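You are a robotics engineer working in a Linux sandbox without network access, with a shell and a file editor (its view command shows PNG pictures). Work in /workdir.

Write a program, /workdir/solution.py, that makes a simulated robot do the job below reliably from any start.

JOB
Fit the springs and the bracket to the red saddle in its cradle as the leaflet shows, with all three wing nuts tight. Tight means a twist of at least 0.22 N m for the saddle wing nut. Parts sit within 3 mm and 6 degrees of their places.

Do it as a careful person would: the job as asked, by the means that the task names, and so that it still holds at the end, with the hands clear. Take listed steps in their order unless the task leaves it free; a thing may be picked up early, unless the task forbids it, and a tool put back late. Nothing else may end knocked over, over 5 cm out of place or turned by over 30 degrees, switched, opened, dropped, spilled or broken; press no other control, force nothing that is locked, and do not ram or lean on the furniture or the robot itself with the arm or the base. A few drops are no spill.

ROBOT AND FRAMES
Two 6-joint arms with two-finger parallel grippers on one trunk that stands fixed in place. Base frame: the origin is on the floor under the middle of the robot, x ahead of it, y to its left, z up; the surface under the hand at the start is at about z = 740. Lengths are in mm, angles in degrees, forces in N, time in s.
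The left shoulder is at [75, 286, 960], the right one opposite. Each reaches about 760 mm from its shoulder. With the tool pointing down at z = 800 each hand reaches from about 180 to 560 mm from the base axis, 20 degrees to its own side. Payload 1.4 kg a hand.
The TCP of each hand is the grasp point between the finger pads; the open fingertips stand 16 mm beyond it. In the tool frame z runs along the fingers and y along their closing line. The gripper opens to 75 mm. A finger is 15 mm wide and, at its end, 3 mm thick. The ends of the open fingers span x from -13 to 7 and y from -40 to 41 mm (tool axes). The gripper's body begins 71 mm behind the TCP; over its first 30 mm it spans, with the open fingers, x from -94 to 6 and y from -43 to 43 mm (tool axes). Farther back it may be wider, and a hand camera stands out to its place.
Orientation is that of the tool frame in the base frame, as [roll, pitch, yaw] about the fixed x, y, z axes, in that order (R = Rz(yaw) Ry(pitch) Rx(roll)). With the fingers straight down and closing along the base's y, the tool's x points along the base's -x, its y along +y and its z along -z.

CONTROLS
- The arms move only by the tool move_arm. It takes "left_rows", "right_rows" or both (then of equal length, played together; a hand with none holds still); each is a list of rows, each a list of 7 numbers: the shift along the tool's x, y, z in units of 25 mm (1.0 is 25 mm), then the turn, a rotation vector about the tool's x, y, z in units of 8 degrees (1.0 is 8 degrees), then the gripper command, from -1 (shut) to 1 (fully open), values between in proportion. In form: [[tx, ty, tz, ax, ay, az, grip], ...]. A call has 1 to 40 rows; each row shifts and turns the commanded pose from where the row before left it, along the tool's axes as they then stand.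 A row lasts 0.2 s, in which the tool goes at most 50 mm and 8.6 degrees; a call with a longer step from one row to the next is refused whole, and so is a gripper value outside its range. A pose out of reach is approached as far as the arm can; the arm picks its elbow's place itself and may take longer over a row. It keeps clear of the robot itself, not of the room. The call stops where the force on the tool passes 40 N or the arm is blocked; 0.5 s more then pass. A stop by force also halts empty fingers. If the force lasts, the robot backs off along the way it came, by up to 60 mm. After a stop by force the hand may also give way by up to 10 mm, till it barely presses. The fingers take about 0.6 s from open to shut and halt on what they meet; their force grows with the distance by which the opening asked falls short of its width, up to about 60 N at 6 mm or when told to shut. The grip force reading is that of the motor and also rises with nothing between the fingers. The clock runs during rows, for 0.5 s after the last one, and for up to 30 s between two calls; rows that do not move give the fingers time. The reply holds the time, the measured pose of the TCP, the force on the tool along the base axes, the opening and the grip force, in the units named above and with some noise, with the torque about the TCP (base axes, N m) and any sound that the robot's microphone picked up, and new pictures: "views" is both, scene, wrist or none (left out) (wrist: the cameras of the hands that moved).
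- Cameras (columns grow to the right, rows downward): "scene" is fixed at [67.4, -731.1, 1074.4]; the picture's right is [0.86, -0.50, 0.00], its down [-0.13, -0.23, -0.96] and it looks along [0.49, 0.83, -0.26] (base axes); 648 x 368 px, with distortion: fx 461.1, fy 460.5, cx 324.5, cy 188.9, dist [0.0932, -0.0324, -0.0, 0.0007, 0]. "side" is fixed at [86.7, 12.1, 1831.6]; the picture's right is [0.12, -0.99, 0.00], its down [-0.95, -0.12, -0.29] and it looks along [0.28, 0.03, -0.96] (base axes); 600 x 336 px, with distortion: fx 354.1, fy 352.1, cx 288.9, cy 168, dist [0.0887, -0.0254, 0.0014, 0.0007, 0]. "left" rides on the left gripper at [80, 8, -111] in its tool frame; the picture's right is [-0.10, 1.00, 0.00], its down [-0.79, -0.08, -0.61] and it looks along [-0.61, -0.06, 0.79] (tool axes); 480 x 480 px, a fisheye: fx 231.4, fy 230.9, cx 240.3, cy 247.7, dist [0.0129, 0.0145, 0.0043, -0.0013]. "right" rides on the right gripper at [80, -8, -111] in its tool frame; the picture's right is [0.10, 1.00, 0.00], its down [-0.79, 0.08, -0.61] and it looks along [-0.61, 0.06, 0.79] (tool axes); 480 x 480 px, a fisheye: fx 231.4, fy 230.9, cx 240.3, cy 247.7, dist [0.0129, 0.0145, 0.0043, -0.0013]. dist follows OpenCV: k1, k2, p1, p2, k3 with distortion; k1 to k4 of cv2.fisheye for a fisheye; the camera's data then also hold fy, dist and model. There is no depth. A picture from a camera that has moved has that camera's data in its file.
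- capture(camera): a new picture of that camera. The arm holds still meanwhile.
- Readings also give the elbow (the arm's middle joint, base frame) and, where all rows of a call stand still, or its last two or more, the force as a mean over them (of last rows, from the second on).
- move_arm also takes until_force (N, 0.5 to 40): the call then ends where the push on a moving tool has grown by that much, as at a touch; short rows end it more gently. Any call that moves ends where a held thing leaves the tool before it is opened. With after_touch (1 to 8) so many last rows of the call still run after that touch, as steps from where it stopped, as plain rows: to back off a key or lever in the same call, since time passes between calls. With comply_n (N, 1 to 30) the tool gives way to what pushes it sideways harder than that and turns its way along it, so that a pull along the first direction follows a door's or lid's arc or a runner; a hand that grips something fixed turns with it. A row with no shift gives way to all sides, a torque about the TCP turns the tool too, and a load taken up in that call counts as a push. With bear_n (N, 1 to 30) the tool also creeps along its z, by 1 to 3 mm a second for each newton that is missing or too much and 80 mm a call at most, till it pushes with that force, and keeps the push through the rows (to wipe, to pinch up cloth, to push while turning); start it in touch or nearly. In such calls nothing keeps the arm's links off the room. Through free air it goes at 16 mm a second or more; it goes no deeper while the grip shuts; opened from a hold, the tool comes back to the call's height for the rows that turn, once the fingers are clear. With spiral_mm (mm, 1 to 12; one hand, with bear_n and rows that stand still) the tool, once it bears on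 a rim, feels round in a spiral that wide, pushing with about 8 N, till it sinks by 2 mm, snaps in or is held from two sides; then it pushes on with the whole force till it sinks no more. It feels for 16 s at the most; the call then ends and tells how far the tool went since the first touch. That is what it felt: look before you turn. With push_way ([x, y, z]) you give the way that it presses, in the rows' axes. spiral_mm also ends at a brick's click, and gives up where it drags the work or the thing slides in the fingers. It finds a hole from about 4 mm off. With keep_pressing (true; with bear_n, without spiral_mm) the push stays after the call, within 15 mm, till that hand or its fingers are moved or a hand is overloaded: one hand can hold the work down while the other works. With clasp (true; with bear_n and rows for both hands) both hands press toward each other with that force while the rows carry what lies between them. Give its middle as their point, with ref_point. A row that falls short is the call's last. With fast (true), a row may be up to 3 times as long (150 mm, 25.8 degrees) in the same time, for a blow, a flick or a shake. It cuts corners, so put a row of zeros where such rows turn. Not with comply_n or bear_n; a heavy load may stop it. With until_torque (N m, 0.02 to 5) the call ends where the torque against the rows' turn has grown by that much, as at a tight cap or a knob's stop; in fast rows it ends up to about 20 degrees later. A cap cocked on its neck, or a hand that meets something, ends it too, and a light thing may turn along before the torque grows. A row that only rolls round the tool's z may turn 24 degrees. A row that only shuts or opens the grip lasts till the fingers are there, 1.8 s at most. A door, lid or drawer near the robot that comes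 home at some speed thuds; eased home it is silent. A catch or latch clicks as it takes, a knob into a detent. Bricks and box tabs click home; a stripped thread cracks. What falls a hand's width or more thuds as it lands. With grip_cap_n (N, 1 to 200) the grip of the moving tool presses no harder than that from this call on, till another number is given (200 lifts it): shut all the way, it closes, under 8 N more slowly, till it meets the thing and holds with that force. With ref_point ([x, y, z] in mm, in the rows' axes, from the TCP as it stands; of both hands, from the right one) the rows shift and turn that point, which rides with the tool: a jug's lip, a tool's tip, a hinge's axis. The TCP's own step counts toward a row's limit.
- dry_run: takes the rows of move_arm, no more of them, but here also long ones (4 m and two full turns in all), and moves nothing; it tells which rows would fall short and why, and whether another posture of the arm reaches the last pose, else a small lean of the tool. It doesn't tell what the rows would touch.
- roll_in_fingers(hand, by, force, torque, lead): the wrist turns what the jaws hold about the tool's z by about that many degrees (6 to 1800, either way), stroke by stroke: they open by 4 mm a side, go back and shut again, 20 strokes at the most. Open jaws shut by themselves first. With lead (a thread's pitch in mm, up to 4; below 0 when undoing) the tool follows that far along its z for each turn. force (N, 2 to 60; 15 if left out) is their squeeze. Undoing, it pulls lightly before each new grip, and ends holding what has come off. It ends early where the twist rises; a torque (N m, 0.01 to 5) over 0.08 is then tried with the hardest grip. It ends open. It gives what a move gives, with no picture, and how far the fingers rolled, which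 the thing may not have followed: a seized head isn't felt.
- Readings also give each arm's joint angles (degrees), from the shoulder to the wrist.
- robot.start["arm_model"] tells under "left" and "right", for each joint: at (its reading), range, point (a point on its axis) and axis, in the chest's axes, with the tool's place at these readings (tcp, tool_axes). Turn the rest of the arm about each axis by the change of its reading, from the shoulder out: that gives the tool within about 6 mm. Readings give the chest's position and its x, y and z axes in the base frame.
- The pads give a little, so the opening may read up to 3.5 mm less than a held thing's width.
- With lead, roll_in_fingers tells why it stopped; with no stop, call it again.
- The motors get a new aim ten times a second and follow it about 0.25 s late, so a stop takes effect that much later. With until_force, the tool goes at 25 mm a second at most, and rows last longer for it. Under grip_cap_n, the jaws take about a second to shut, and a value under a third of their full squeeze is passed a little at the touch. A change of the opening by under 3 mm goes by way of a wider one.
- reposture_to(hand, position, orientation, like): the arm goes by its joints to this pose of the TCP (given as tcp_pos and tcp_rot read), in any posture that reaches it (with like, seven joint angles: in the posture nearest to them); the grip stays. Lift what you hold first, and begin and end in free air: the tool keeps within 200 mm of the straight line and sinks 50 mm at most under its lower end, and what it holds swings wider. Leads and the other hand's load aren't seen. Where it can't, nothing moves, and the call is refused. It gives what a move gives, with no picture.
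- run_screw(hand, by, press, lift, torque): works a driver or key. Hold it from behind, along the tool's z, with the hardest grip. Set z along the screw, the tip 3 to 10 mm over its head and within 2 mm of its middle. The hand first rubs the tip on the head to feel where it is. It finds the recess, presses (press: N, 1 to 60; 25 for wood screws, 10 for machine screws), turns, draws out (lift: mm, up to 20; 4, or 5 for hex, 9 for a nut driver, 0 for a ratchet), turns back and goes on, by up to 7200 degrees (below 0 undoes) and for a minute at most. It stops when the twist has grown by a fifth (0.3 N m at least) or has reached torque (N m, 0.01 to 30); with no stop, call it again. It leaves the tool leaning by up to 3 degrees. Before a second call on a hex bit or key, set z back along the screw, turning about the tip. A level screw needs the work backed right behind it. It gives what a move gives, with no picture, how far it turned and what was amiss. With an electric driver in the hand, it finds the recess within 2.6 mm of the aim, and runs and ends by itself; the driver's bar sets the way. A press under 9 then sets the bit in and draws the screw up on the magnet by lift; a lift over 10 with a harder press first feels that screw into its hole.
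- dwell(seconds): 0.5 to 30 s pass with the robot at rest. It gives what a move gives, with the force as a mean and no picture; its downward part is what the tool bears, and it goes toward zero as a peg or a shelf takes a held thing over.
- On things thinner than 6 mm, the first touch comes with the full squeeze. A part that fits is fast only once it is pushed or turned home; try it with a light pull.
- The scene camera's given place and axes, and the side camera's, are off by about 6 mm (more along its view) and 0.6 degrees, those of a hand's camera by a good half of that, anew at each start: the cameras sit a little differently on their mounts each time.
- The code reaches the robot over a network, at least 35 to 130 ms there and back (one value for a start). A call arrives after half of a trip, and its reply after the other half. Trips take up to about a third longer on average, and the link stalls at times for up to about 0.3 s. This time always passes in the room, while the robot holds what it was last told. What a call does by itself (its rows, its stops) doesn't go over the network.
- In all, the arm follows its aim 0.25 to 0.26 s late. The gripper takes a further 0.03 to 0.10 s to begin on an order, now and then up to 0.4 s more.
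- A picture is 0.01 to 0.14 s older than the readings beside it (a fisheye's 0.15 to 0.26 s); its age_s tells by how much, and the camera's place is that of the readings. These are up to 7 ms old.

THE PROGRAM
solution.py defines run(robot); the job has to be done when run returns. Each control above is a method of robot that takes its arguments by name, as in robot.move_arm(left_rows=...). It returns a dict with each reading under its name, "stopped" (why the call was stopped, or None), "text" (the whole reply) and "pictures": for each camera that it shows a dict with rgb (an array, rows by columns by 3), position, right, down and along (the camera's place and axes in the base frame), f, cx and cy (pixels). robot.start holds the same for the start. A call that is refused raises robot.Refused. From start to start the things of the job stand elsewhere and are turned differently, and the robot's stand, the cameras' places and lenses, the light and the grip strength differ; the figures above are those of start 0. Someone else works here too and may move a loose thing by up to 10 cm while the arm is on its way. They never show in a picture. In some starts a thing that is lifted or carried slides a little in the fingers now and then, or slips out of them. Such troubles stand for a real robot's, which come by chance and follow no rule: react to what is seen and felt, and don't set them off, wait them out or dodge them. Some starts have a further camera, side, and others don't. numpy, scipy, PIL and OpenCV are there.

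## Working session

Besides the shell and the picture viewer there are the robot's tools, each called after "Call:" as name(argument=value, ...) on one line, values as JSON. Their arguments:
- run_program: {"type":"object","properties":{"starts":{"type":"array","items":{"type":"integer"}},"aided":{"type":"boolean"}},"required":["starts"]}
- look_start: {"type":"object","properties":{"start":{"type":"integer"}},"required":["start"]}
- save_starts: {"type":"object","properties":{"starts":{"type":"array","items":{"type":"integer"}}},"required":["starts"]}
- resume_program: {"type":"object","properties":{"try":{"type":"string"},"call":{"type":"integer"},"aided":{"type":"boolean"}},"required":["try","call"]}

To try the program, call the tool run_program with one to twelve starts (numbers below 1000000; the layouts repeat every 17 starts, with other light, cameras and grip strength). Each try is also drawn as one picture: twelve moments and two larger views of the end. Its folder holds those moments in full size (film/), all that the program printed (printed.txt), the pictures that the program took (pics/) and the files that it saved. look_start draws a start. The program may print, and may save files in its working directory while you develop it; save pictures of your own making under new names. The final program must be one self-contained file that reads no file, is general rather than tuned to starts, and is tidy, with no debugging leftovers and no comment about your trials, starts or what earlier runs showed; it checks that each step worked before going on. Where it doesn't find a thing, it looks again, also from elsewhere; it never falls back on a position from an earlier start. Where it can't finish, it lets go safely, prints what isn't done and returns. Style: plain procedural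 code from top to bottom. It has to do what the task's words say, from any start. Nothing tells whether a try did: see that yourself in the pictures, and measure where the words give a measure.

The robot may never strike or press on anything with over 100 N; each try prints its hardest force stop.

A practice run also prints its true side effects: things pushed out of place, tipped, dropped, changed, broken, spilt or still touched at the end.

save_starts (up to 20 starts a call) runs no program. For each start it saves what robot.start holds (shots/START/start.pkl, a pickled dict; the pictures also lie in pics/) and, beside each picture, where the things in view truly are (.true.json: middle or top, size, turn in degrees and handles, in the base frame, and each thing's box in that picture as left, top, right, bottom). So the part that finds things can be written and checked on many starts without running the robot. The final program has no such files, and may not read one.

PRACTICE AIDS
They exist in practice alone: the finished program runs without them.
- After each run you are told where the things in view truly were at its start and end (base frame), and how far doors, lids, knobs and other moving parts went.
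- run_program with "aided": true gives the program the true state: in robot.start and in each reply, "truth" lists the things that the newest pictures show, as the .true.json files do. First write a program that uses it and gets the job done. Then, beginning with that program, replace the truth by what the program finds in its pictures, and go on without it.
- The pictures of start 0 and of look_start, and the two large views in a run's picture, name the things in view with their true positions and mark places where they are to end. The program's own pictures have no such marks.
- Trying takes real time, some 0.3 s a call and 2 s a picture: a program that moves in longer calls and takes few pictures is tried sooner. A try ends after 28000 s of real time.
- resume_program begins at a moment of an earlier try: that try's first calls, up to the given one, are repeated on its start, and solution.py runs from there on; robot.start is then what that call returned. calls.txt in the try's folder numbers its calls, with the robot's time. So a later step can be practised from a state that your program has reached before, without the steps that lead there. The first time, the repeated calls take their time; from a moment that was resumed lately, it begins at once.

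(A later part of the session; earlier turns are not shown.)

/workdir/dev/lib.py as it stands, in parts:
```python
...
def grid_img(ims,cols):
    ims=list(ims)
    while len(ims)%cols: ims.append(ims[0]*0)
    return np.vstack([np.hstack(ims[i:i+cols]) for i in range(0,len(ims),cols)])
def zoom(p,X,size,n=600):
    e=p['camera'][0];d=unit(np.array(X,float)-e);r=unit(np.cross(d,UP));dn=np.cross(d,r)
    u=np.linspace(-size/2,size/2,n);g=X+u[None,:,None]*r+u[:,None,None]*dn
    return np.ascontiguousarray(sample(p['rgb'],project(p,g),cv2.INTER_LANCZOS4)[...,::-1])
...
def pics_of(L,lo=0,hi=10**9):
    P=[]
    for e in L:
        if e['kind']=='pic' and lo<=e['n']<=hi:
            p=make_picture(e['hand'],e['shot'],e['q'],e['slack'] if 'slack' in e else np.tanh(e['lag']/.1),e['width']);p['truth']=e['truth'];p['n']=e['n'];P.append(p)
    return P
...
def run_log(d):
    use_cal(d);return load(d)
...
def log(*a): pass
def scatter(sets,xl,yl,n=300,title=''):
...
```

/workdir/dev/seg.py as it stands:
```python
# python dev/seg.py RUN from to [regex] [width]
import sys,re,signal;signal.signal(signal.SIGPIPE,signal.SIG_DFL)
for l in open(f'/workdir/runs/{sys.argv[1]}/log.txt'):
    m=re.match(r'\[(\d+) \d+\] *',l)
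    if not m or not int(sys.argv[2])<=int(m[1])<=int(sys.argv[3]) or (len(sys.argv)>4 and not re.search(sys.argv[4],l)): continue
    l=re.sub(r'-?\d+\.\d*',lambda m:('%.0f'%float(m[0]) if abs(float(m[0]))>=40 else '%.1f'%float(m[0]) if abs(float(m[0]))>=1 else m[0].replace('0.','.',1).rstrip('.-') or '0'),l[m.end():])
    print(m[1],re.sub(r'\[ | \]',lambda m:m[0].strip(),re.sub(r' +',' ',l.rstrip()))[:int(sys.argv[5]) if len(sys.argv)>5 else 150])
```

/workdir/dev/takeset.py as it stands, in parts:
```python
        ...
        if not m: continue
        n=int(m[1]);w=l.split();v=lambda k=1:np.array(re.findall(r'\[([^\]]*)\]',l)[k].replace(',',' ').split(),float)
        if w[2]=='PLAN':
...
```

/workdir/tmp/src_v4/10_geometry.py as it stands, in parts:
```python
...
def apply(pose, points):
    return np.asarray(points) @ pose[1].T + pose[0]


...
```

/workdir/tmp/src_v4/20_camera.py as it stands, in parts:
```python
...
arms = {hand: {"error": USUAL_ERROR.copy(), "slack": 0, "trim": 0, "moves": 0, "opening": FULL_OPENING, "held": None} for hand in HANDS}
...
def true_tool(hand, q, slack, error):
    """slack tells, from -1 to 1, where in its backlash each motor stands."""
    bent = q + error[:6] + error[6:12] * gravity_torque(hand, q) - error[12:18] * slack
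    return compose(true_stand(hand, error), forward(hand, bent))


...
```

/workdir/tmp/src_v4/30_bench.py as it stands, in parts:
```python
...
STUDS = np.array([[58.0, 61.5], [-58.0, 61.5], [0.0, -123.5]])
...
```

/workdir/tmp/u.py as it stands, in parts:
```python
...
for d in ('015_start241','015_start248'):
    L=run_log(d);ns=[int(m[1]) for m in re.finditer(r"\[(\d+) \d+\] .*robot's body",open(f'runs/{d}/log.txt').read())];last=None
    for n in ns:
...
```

```bash
cd /workdir; export OMP_NUM_THREADS=1 OPENBLAS_NUM_THREADS=1; python dev/seg.py 015_start239 420 530 . 190 | head -90
```

```text
424 set [433 24.5 752] .20 [-.4 -.1 1.4]
427 PLAN cup 0 [433 24.5 757] tilt .00 left grip 9.7 lean 17.5 w 31.0 True 14.4
430 spot cup [-.18 .52 0] [0 0 0] sup .65 TRUE [-1, -1, 0] z752 t0/0
434 down [-1.5 1.2 -.51] [-.8 .4 4.4] trim [-.03 .43 -.39 .26 .01 -.05]
436 shut 29.7 31.0 [-.26 .58 .02] [2.2 -.6 3.0]
437 lifted [-1.7 1.4 24.3] [-1.7 1.5 -1.0] 29.7
438 spot cup [.35 .07 -.35] [0 0 0] sup .66 TRUE [-3, -1, 0] z775 t1/1
438 PUT ON cup 0 4.7 [-11.1 55 54 51 .61 4.3]
441 spot cup [.02 .09 -.01] [0 0 0] sup .64 TRUE [0, -2, 0] z825 t23/23
441 saddle [.18 .69 -.44] -.69 sup .46
444 landed [2.6 -.04 2.4] [-3.1 -.2 4.7] trim [.06 .01 -.18 -.06 .05 .08]
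445 level [-7.4 -2.0 -3.6] [1.3 -.7 -.5]
446 sunk [7.5 .98 -6.0] [.1 0 1.3]
447 lowered [7.9 1.1 17.0] [.6 -.2 7.8] 29.7
448 rubbed [3.7 -2.4 18.9] [.1 -.1 .5] 29.7
449 lowered [8.4 -.17 16.9] [0 -.7 9.6] 29.7
450 rubbed [3.1 -1.8 18.9] [1.7 -.3 3.3] 29.7
451 lowered [8.0 .93 16.9] [.5 .1 5.9] 29.7
452 rubbed [4.9 7.2 15.7] [1.2 1.9 0] 29.7
452 RETRY
456 spot cup [.01 -.01 .07] [0 0 0] sup .62 TRUE [1, -1, -1] z827 t23/24
456 saddle [-.12 -.1 -.51] -.77 sup .54
460 landed [3.3 -.28 2.1] [-3.1 .2 7.2] trim [-.14 -.13 .11 -.21 -.03 -.05]
461 level [-8.0 -.59 -4.6] [-.7 -1.0 0]
462 sunk [7.9 -.53 -6.0] [-1.8 1.4 2.7]
463 lowered [8.2 -.64 17.2] [.6 -.4 7.2] 29.7
464 rubbed [2.9 -4.4 19.1] [.7 -.7 .3] 29.7
465 lowered [7.6 -3.2 17.1] [.1 .5 6.0] 29.7
466 rubbed [3.2 -2.8 19.4] [2.0 -1.9 1.3] 29.7
467 lowered [8.0 -2.8 16.7] [-.4 -.5 7.9] 29.7
468 rubbed [1.1 -13.2 14.5] [3.0 -2.8 .4] 29.7
468 RETRY
472 spot cup [.05 .32 -.08] [0 0 0] sup .55 TRUE [0, -2, -1] z829 t22/24
472 saddle [.2 .17 -.16] -.74 sup .51
475 landed [.84 .25 2.3] [-4.4 -.2 7.4] trim [-.04 .22 .04 -.39 .06 .03]
476 level [-8.8 -.64 -6.1] [-.4 .4 .2]
477 sunk [8.6 -.54 -7.0] [-.7 .9 3.6]
478 lowered [8.8 -.44 16.0] [-2.0 .9 6.2] 29.7
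479 rubbed [5.8 -.47 9.3] [0 .5 .9] 29.7
480 lowered [14.0 -.52 7.9] [1.8 -.6 2.6] 29.7
481 rubbed [5.9 -2.2 5.0] [-1.2 .6 .3] 29.7
482 lowered [17.1 -.16 2.2] [4.7 -.2 .5] 29.7
483 rubbed [8.5 -4.4 2.6] [.9 -.2 1.8] 29.7
491 saddle [-1.3 .02 0] -.24 sup .44
491 saddle [.08 -.09 0] .09 sup .65
491 saddle [-1.1 -.28 .82] .06 sup .73
491 seat cup [.15 -.78 -.25] tilt 2.6 sup .28 TRUE [18, 1, -23] z761 t50/0
491 NOT FITTED cup 0 .67 TRUE [18, 1, -23] z761 t50/0
495 down [-1.2 .3 -4.0] [1.5 .1 .1] trim [-.07 .16 -.02 -.38 -.03 .06]
500 LOOK [575 202 822]
509 PLAN cup 0 [567 -336 745] tilt .00 right grip 10.9 lean 12.5 w 31.0 False 3.3
512 spot cup [.36 -.48 .05] [0 0 0] sup .67 TRUE [-2, 0, 0] z740 t0/0
516 down [-.35 -.17 .49] [-2.2 -.2 4.8] trim [.02 .54 -.61 .31 .08 -.08]
518 shut 29.2 31.0 [-.15 -.19 1.2] [.3 0 1.3]
519 lifted [-1.8 -.25 23.5] [.5 .5 -1.5] 29.2
520 spot cup [.08 -.04 .08] [0 0 0] sup .59 TRUE [-3, 1, 0] z761 t1/1
520 SET DOWN cup [430 25.8 770] [40 61 60 56 10.3 67]
524 set [433 25.3 751] .25 [-1.1 -.9 2.0]
527 PLAN cup 0 [433 25.3 757] tilt .00 left grip 9.7 lean 17.5 w 31.0 True 14.5
530 spot cup [.04 .46 -.07] [0 0 0] sup .64 TRUE [-2, -1, 0] z752 t0/0
```

```bash
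cd /workdir; export OMP_NUM_THREADS=1 OPENBLAS_NUM_THREADS=1; cat dev/over.py dev/pics.py; python dev/seg.py 015_start239 530 600 . 170 | head -30; sed -n 1,40p src/40_parts.py; rm -f tmp/a.png; python dev/pics.py 3 1 015_start239 441 456 472 487 488 489 490 491
```

```text
# python dev/over.py cols scale RUN n n ... : pictures with the saddle's outline drawn where the kinematics put it
import sys;sys.path.insert(0,'dev')
from lib import *
ims=[];sc=float(sys.argv[2])
for a in sys.argv[3:]:
    if 'start' in a: L=run_log(a);run=a;N=[e['n'] for e in L if e['kind']=='pic'];continue
    n=min(N,key=lambda k:abs(k-int(a)));p=pics_of(L,n,n)[0];im=cv2.resize(np.ascontiguousarray(p['rgb'][...,::-1]),None,fx=sc,fy=sc,interpolation=cv2.INTER_CUBIC)
    e=local(bench['saddle'],p['camera'][0])
    for pts,*_ in saddle_outline(e)+studs_outline(e):
        for u in project(p,apply(bench['saddle'],pts)): cv2.circle(im,tuple(np.int32((u+.5)*sc)),1,(0,255,0),-1)
    cv2.putText(im,f'{run[9:]} {n} {p["hand"][0]} {np.int32(p["q"])}',(2,14),0,.45,(255,255,0));ims.append(im)
cv2.imwrite('tmp/a.png',grid_img(ims,int(sys.argv[1])))
# python dev/pics.py cols scale RUN n n n RUN n ...
import sys;sys.path.insert(0,'dev')
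from lib import *
ims=[]
for a in sys.argv[3:]:
    if 'start' in a: L={e['n']:e['shot']['rgb'] for e in load(a) if e['kind']=='pic'};run=a;continue
    n=min(L,key=lambda k:abs(k-int(a)));im=cv2.resize(np.ascontiguousarray(L[n][...,::-1]),None,fx=float(sys.argv[2]),fy=float(sys.argv[2]),interpolation=cv2.INTER_AREA)
    cv2.putText(im,f'{run[9:]} {n}',(2,14),0,.5,(255,255,0));ims.append(im)
cv2.imwrite('tmp/a.png',grid_img(ims,int(sys.argv[1])))
530 spot cup [.04 .46 -.07] [0 0 0] sup .64 TRUE [-2, -1, 0] z752 t0/0
534 down [.28 -.29 -.63] [-.3 -.8 5.5] trim [-.06 .22 -.09 -.22 -.03 -.05]
536 shut 29.4 31.0 [.12 -.18 .08] [-1.8 .8 .7]
537 lifted [-2.1 1.3 23.6] [.5 .3 -1.1] 29.4
538 spot cup [.29 -.08 -.16] [0 0 0] sup .61 TRUE [-2, -1, 0] z775 t0/1
538 PUT ON cup 0 4.8 [-10.9 55 56 50 2.1 8.9]
541 spot cup [.01 -.02 .04] [0 0 0] sup .71 TRUE [0, -1, -1] z826 t23/24
541 saddle [-.49 -.01 .39] -.09 sup .54
544 landed [2.7 -.07 -.29] [.7 .3 1.4] trim [-.11 -.35 .24 -.42 .02 .01]
545 level [-.93 2.2 -7.8] [.3 .7 .3]
546 sunk [-.48 -.03 -14.7] [-1.5 -.5 -.6]
547 lowered [.59 -.47 6.5] [.1 .1 3.4] 29.4
548 rubbed [-.52 -1.3 3.0] [1.7 -.9 -.4] 29.4
549 lowered [-.39 -.98 1.3] [1.2 -.9 1.1] 29.4
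557 saddle [1.2 -.72 0] -.19 sup .49
557 saddle [.76 .02 .13] -.13 sup .54
557 saddle [-.46 -.31 .81] -.32 sup .75
557 seat cup [-.47 -.4 -.49] tilt 2.0 sup .57 TRUE [-2, -1, 1] z799 t0/0
557 FITTED cup 0 1.4 TRUE [-2, -1, 1] z799 t0/0
557 SEARCH cup
# ---------------------------------------------------------------- the parts' shapes
# A part's frame lies in the middle of its underside, as fitted. Its round body is a list of tubes:
# (inner radius, outer radius below, outer radius above, z from, z to).

TUBES = {"pad": [(4.4, 16, 16, 0, 7), (4.4, 9.5, 9.5, 7, 10.5), (4.4, 9.5, 7.3, 10.5, 13)],
         "spring": [(10.5, 14, 14, 0, 40)],
         "spacer": [(10.3, 13, 13, 0, 43)],
         "cup": [(4.4, 7.3, 9.5, 0, 2.5), (4.4, 9.5, 9.5, 2.5, 7), (4.4, 15.5, 15.5, 7, 10)],
         "bracket": [(9, 11.2, 11.2, 4, 74)],
         "washer": [(4.5, 11, 11, 0, 2)],
         "nut": [(3.9, 8.5, 7.15, 0, 11)],
         "stud": [(0, 4, 4, PAN_TOP - STUD_TOP, -1), (0, 4, 3, -1, 0)]}
WING = np.array([(7.5, 3.3), (15, 6.5), (19.5, 10), (20.5, 21), (18.5, 23), (14, 23), (11.5, 20.5), (7, 11)])
WING_THICKNESS, PLATE_THICKNESS, COIL_PITCH = 3.8, 4.0, 6.1
POST = np.array([0.0, -8.5])
PLATE = np.array([(15, -130), (15, 55), (74, 55), (74, 85), (-74, 85), (-74, 55), (-15, 55), (-15, -130)], float)

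TWO_WAY = ("spring", "spacer", "washer")
COUNTS = {"pad": 3, "spring": 2, "spacer": 1, "cup": 2, "bracket": 1, "washer": 3, "nut": 3}
WEIGHTS = {"spring": 0.4, "spacer": 0.5, "cup": 0.3, "bracket": 3.5, "nut": 0.2}

# The known parts, each with its kind and pose; one that is fitted also names its stud.
parts = []


def within(polygon, u, v):
    inside = np.zeros(np.shape(u), bool)
    for (u0, v0), (u1, v1) in zip(polygon, np.roll(polygon, 1, axis=0)):
        if v0 != v1:
            inside ^= ((v0 > v) != (v1 > v)) & (u < u0 + (v - v0) * (u1 - u0) / (v1 - v0))
    return inside


def solid(kind, points):
    x, y, z = np.moveaxis(points, -1, 0)
    r = np.hypot(x, y)
    inside = np.zeros(r.shape, bool)
    for hole, below, above, z0, z1 in TUBES[kind]:
        inside |= (z >= z0) & (z <= z1) & (r >= hole) & (r <= below + (z - z0) / (z1 - z0) * (above - below))
    if kind == "nut":
```

View /workdir/tmp/a.png

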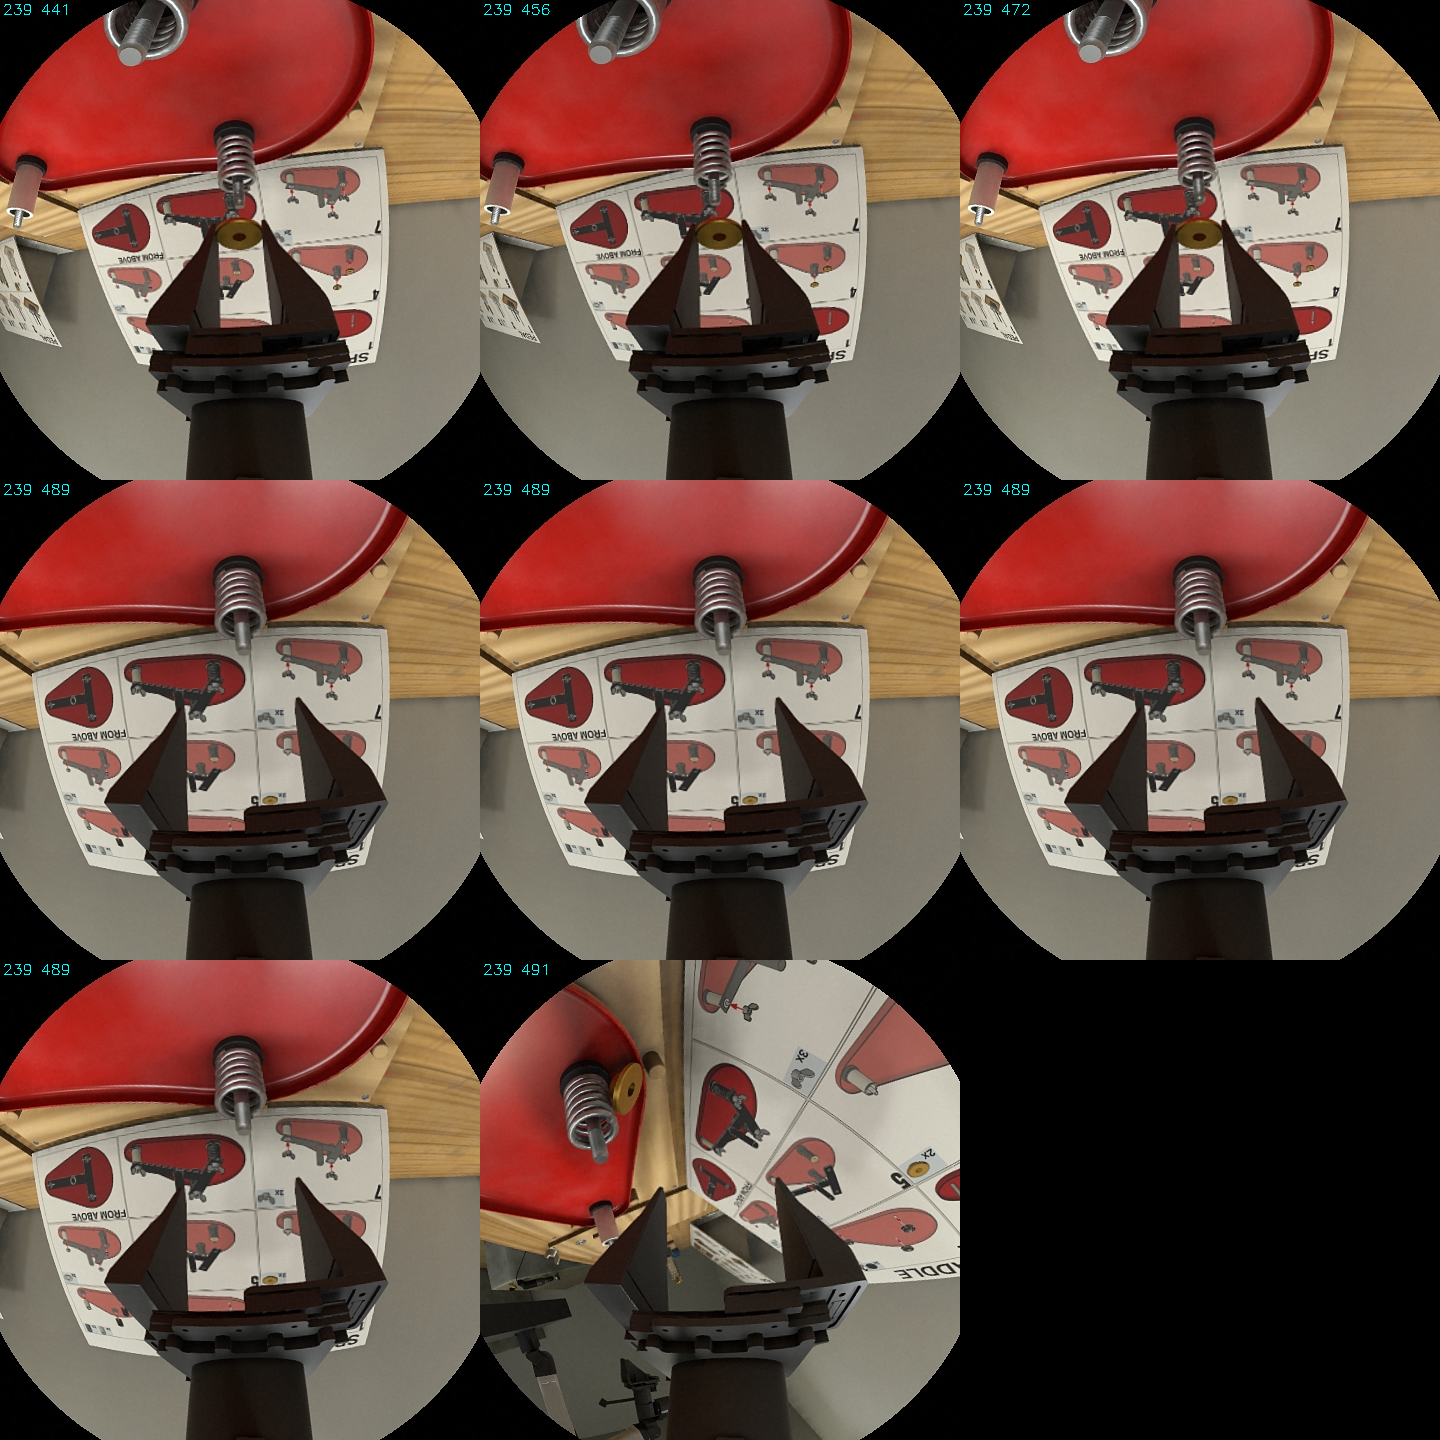

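```bash
cd /workdir; export OMP_NUM_THREADS=1 OPENBLAS_NUM_THREADS=1; cat > dev/catch.py <<'E'
import sys,re;sys.path.insert(0,'dev')
from lib import *
def vec(l,i=1): return np.array(re.findall(r'\[([^\]]*)\]',l)[i].replace(',',' ').split(),float)
R=[]
for d in sorted(sum((glob.glob(f'runs/{a}*') for a in sys.argv[1:]),[])):
    cur=None
    for l in open(d+'/log.txt'):
        if 'PUT ON' in l: kind,stud=l.split()[4:6];cur=None
        elif '  landed' in l and 'trim' in l: cur=dict(d=d[9:],n=l[1:].split()[0],kind=kind,stud=stud,land=vec(l),f=vec(l,2),ok=None,low=[]);R.append(cur)
        elif cur is None: continue
        elif '  level' in l: cur['level']=vec(l)
        elif '  sunk' in l: cur['sunk']=vec(l)
        elif '  lowered' in l: cur['low'].append(vec(l))
        elif 'RETRY' in l or 'NOT FITTED' in l: cur['ok']=False;cur=None
        elif 'FITTED' in l: cur['ok']=True;cur=None
ims=[]
for k in ('pad','cup','washer','bracket'):
    G=[r for r in R if r['kind']==k and r['ok']];F=[r for r in R if r['kind']==k and r['ok'] is False]
    print(k,len(G),len(F))
    for key in ('land','level','sunk'): a=np.array([r[key] for r in G]);print('  ',key,a.mean(0),a.std(0),a.min(0),a.max(0))
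    print('   end',np.percentile([np.hypot(*r['low'][-1][:2]) for r in G if r['low']] or [0],[50,90,100]))
    for r in F: print('    ',r['d'][5:],r['n'],r['stud'],r['land'].round(1),r['f'],r['level'].round(1),r.get('sunk',np.zeros(0)).round(1),r['low'][-1].round(1) if r['low'] else '')
    ims.append(scatter([([r['land'][0] for r in S],[r['land'][2] for r in S]) for S in (G,[],F)],(-2,12),(-7,5),350,k))
    ims.append(scatter([([r['land'][0]-r['level'][0] for r in S],[r['land'][2] for r in S]) for S in (G,[],F)],(-4,14),(-7,5),350,k+' slide'))
cv2.imwrite('tmp/a.png',grid_img(ims[::2]+ims[1::2],4))
E
rm -f tmp/a.png; python dev/catch.py 015
```

```text
pad 36 16
   land [ 5.45 -0.12 -1.32] [0.63 0.79 0.69] [ 3.42 -1.86 -2.98] [6.61 1.63 1.27]
   level [-2.43  0.01 -9.71] [1.56 1.65 2.3 ] [ -6.43  -4.12 -14.15] [ 0.46  2.63 -1.03]
   sunk [ -0.84   0.09 -14.43] [0.87 1.59 1.17] [ -2.49  -2.59 -17.39] [  1.2    3.71 -12.16]
   end [1.32 2.17 3.08]
     238 81 0 [ 5.1 -0.2 -0.6] [-1.3 -0.8  2.9] [-4.8  1.6  1. ] [ 4.3 -1.4  0.6] 
     240 85 0 [ 5.5 -0.2 -1.2] [-2.2  0.2  3.7] [-6.5 -0.4  0.7] [ 6.1 -2.3  0.1] 
     240 94 0 [ 6.2 -0.3 -1.3] [-0.9  0.1  1.5] [-6.9 -0.1  0.7] [ 6.2 -2.6  0.2] 
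     240 133 1 [ 6.   1.4 -1.7] [-0.9  0.2  0. ] [-12.4  -0.7   0.5] [] 
     240 141 1 [ 5.9  0.3 -2.8] [-0.5  0.   0.4] [-12.7  -3.3  -0.6] [] 
     240 149 1 [ 4.3  3.2 -0.6] [ 0.5 -0.2  0.6] [-11.    0.8  -1.3] [] 
     242 192 2 [ 5.4  1.5 -1.9] [0.5 0.2 1. ] [ -4.8  -2.8 -11.8] [ -2.2   0.9 -18.8] [-0.9  1.2  1.4]
     247 163 2 [ 6.1  1.1 -0.9] [-0.1 -1.5  2.5] [-11.    2.4   0.8] [] 
     250 80 0 [ 5.2  1.5 -0.4] [-0.3 -0.3  1. ] [-10.   -0.6   1.7] [] 
     250 88 0 [ 4.5 -0.6 -0.2] [-0.1 -1.3  1.1] [-8.1  1.8  0.5] [8.3 3.  0.2] 
     250 97 0 [3.  2.6 0.2] [-0.7 -0.4 -0.1] [ -0.5  -1.5 -10.9] [ -0.8   0.6 -17.3] [ 0.8 -0.2  0. ]
     250 125 0 [ 2.4 -1.8  1.4] [-0.7  0.1  0.7] [-8.1 -4.2  0.3] [4.  9.3 0.1] 
     250 134 0 [ 6.5 -2.   0.1] [0.6 0.2 1.9] [-7.9 -3.2  2. ] [4.6 7.3 1.2] 
     250 144 0 [ 7.1  1.7 -1.7] [0.4 0.2 0.7] [-6.4  1.5 -0.9] [ 6.1  1.4 -1.2] 
     250 221 1 [ 5.6  0.  -2.2] [ 0.  -1.   1.4] [-19.9  -0.1  -2.7] [] 
     250 356 2 [ 5.4 -0.3 -1.3] [-1.4  0.   3.5] [-0.8  2.5 -9.4] [  0.3  -0.6 -16.3] [ 0.4 -0.1  0.1]
cup 20 3
   land [ 3.35 -0.14 -1.9 ] [0.91 0.52 1.13] [ 1.13 -1.19 -3.96] [ 4.64  0.78 -0.02]
   level [ -1.02   0.33 -11.7 ] [1.79 1.55 1.82] [ -4.5   -3.61 -14.42] [ 3.06  2.68 -7.84]
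   sunk [ -1.2   -0.11 -14.86] [1.09 1.14 1.25] [ -3.37  -2.84 -17.32] [  0.97   1.69 -12.8 ]
   end [1.33 2.1  3.81]
     239 444 0 [ 2.6 -0.   2.4] [-3.1 -0.2  4.7] [-7.4 -2.  -3.6] [ 7.5  1.  -6. ] [ 8.   0.9 16.9]
     239 460 0 [ 3.3 -0.3  2.1] [-3.1  0.2  7.2] [-8.  -0.6 -4.6] [ 7.9 -0.5 -6. ] [ 8.  -2.8 16.7]
     239 475 0 [0.8 0.2 2.3] [-4.4 -0.2  7.4] [-8.8 -0.6 -6.1] [ 8.6 -0.5 -7. ] [17.2 -0.2  2.2]
washer 27 1
   land [ 4.93  0.07 -0.83] [0.61 0.67 1.11] [ 3.72 -1.41 -3.27] [6.07 1.37 1.1 ]
   level [-3.01 -0.09 -8.11] [1.79 1.6  1.09] [ -6.44  -4.32 -10.47] [ 1.99  1.91 -5.18]
   sunk [-0.2  -0.3  -8.81] [1.46 2.29 0.7 ] [ -3.61  -4.37 -10.62] [ 3.53  3.54 -7.42]
   end [2.18 3.36 4.41]
     244 612 2 [ 4.5 -0.2 -1.8] [-1.3  0.1  3.3] [-2.3 -1.3 -1. ] [-0.4  1.7 -1.8] 
bracket 9 1
   land [ 6.64  1.56 -1.77] [0.46 0.82 1.3 ] [ 5.67 -0.11 -4.78] [ 7.18  3.09 -0.54]
   level [ -3.9    0.23 -14.35] [1.05 3.01 1.39] [ -6.35  -4.73 -16.08] [ -2.75   7.22 -11.83]
   sunk [  0.52   1.71 -14.46] [2.69 1.33 1.71] [ -3.65   0.39 -17.49] [  6.68   3.89 -11.76]
   end [0. 0. 0.]
     244 416 2 [ 6.5  1.4 -0.8] [-0.3  0.  -0.4] [ -2.9   0.8 -13. ] [  1.    2.  -13.3] 
```

View /workdir/tmp/a.png

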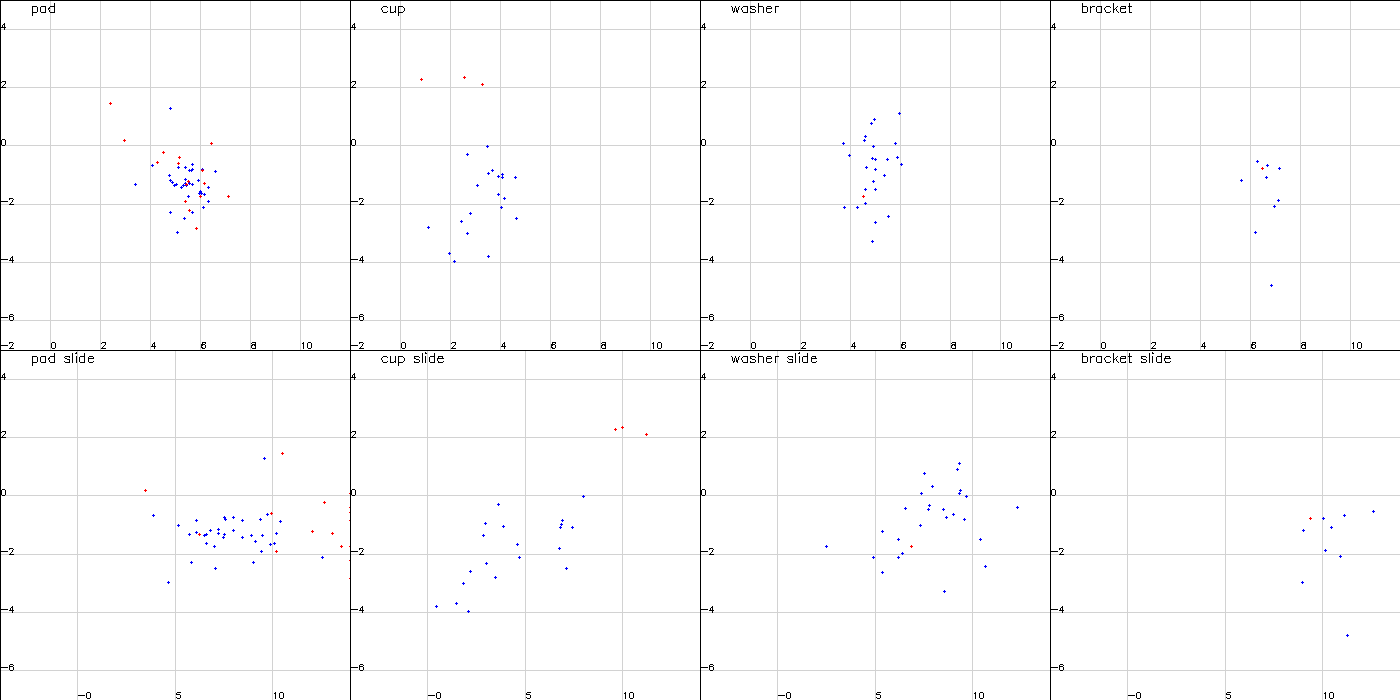

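```bash
cd /workdir; export OMP_NUM_THREADS=1 OPENBLAS_NUM_THREADS=1; cat > tmp/d11.py <<'E'
import sys; sys.path.insert(0,'dev')
from lib import *
L=run_log('015_start239')
for e in L:
    if e['kind']=='state' and e['n']<600: print('state',e['n'],[apply(e['bench']['rest'],[*s,0])[:2].round(1) for s in STUDS])
    if e['kind']=='pic' and e['n'] in (441,456,472,489,491,541,557):
        print(e['n'],e['q'].round(1),[(t['name'][-6:],t['centre'],t['tilt']) for t in e['truth'] if np.hypot(t['centre'][0]-575,t['centre'][1]-202)<35 or t['name']=='saddle' or 'red' in t['name']])
ims=[]
for n in (441,541):
    p=pics_of(L,n,n)[0];ims.append(zoom(p,np.array([575,202,820.]),90,500))
cv2.imwrite('tmp/a.png',grid_img(ims,2))
print([t for t in p['truth'] if 'cup' in t['name']][0], {t['name'] for t in p['truth']})
for e in L:
    if e['kind']=='move' and (439<=e['n']<=447 or 539<=e['n']<=546): t=true_tool('left',e['q'],0,arms['left']['error']);print(e['n'],e['q'].round(1),(e['aim']-e['q']).round(2),apply(t,[0,0,12]).round(1),e['force'])
E
rm -f tmp/a.png; python tmp/d11.py
```

```text
state 67 [array([574.3, 202.8]), array([458.3, 202.7]), array([516.4,  17.8])]
state 94 [array([575.6, 202.2]), array([459.6, 202.8]), array([516.6,  17.5])]
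state 121 [array([574.1, 201.4]), array([458.1, 201.6]), array([515.7,  16.5])]
state 185 [array([574.8, 202. ]), array([458.8, 202. ]), array([516.8,  17. ])]
state 216 [array([574.2, 201.4]), array([458.2, 200.9]), array([517.1,  16.1])]
state 263 [array([574. , 202.2]), array([458. , 201.1]), array([517.8,  16.7])]
state 408 [array([577. , 200.7]), array([461.1, 202.9]), array([515.6,  16.8])]
441 [-11.3  33.3  98.7   5.7  -0.3   4.3] [('er pad', [572.0, 201.0, 764.0], 0), ('spring', [573.0, 201.0, 786.0], 0), ('ng cup', [573.0, 200.0, 838.0], 23), ('saddle', [514.0, 139.0, 789.0], 0)]
456 [-11.2  32.8  99.3   4.7   0.1   4.3] [('er pad', [572.0, 201.0, 764.0], 0), ('spring', [573.0, 201.0, 786.0], 0), ('ng cup', [575.0, 202.0, 840.0], 23), ('saddle', [514.0, 139.0, 789.0], 0)]
472 [-11.2  32.7  99.    5.4   0.1   4.5] [('er pad', [572.0, 201.0, 764.0], 0), ('spring', [573.0, 201.0, 786.0], 0), ('ng cup', [573.0, 199.0, 841.0], 22), ('saddle', [514.0, 139.0, 789.0], 0)]
489 [-12.3  47.   73.2  23.2  -6.1  -5. ] [('er pad', [571.0, 201.0, 764.0], 0), ('spring', [571.0, 201.0, 786.0], 0), ('ng cup', [593.0, 203.0, 780.0], 50)]
491 [-9.  46.7 75.4 21.2 30.9 73. ] [('er pad', [571.0, 201.0, 764.0], 0), ('spring', [571.0, 201.0, 786.0], 0), ('ng cup', [593.0, 203.0, 780.0], 50)]
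541 [-10.1  32.9  99.7   4.6   4.2   8.5] [('er pad', [572.0, 201.0, 765.0], 1), ('ng cup', [572.0, 201.0, 838.0], 23), ('spring', [570.0, 201.0, 786.0], 2), ('ng cup', [593.0, 202.0, 780.0], 48), ('saddle', [514.0, 139.0, 789.0], 0)]
557 [-8.9 45.9 76.7 20.7 30.9 73.3] [('er pad', [574.0, 200.0, 764.0], 0), ('ng cup', [574.0, 200.0, 804.0], 0), ('spring', [573.0, 200.0, 786.0], 0), ('ng cup', [596.0, 201.0, 780.0], 49)]
state 557 [array([576. , 200.9]), array([460. , 201.3]), array([517.4,  16.1])]
{'name': 'spring cup', 'centre': [572.0, 201.0, 838.0], 'size': [31.0, 31.0, 10.0], 'yaw': 157.0, 'tilt': 23, 'foot_top_z': [826.0, 850.0]} {'spring cup', 'coil spring', 'saddle washer', 'red saddle', 'nose spacer', 'saddle wing nut', 'saddle bracket', 'rubber pad'}
439 [-11.2  54.5  49.   57.7   1.1   4.3] [ 0.16  0.5  -0.1  -0.66 -0.47 -0.05] [575.  198.  859.3] [-1.7 -0.2 -0.9]
440 [-11.3  33.3  98.7   5.7  -0.3   4.3] [ 0.17 -0.82  0.13 -0.8   0.    0.06] [574.  201.7 839.9] [ 1.3 -0.7 -0.6]
442 [-11.3  33.1 100.9   3.5   0.    4.3] [ 0.31 -0.89  0.02 -0.44  0.36  0.36] [569.6 202.1 833. ] [ 2.5 -0.4 -0.6]
443 [-11.   33.1 101.1   2.9   0.1   4.4] [ 0.2  -0.65  0.27 -0.9   0.2   0.36] [570.6 203.6 832.6] [ 0.5  0.6 -0.5]
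444 [-11.2  33.5 101.9   0.8   0.1   4.6] [ 0.05  1.28  0.57 -1.37  0.06  0.24] [572.7 202.3 829.5] [-3.1 -0.2  4.7]
445 [-10.5  55.7  55.   48.7   0.9   4.2] [-0.09  0.71 -0.07  0.31  0.15  0.02] [585.4 203.  823.7] [ 1.3 -0.7 -0.5]
446 [-10.7  56.8  53.4  49.9   0.8   4.6] [-0.33  1.05  0.61 -0.07 -0.29  0.32] [585.1 201.8 821.3] [0.1 0.  1.3]
447 [-10.8  55.9  55.3  48.1   0.7   4.5] [-0.27  2.1   0.99 -1.5  -0.23  0.03] [585.4 201.5 820.7] [ 0.6 -0.2  7.8]
539 [-11.   53.3  51.4  56.4   2.4   9.2] [ 0.08  0.76 -0.69 -0.31 -0.32 -0.33] [572.6 200.1 858.7] [-1.9  0.  -1. ]
540 [-10.1  32.9  99.7   4.6   4.2   8.5] [-0.   -1.01  0.16 -0.58 -0.12 -0.22] [573.2 202.4 840. ] [ 1.5  0.1 -0.5]
542 [-10.3  32.7 101.    3.6   3.7   8.7] [-0.12 -1.28  0.96 -1.31 -0.21  0.27] [569.4 202.7 835.2] [ 1.8 -0.1 -0.7]
543 [-10.3  32.7 102.3   2.    3.9   8.7] [-0.11 -1.12  0.49 -0.93  0.18  0.17] [567.8 202.2 831.6] [ 1.3 -1.3 -1.3]
544 [-10.4  33.2 103.1  -0.2   3.8   8.6] [-0.07  0.71  0.55 -0.93  0.17  0.21] [570.1 201.4 827.6] [0.7 0.3 1.4]
545 [-11.1  54.6  57.8  48.1   2.3   9.3] [-0.3   0.72 -0.56 -0.69 -0.43  0.01] [575.7 199.4 820.1] [0.3 0.7 0.3]
546 [-10.8  55.1  58.4  47.4   2.3   9. ] [-0.22  0.45  0.3  -0.31 -0.58 -0.54] [575.  202.1 813.2] [-1.5 -0.5 -0.6]
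```

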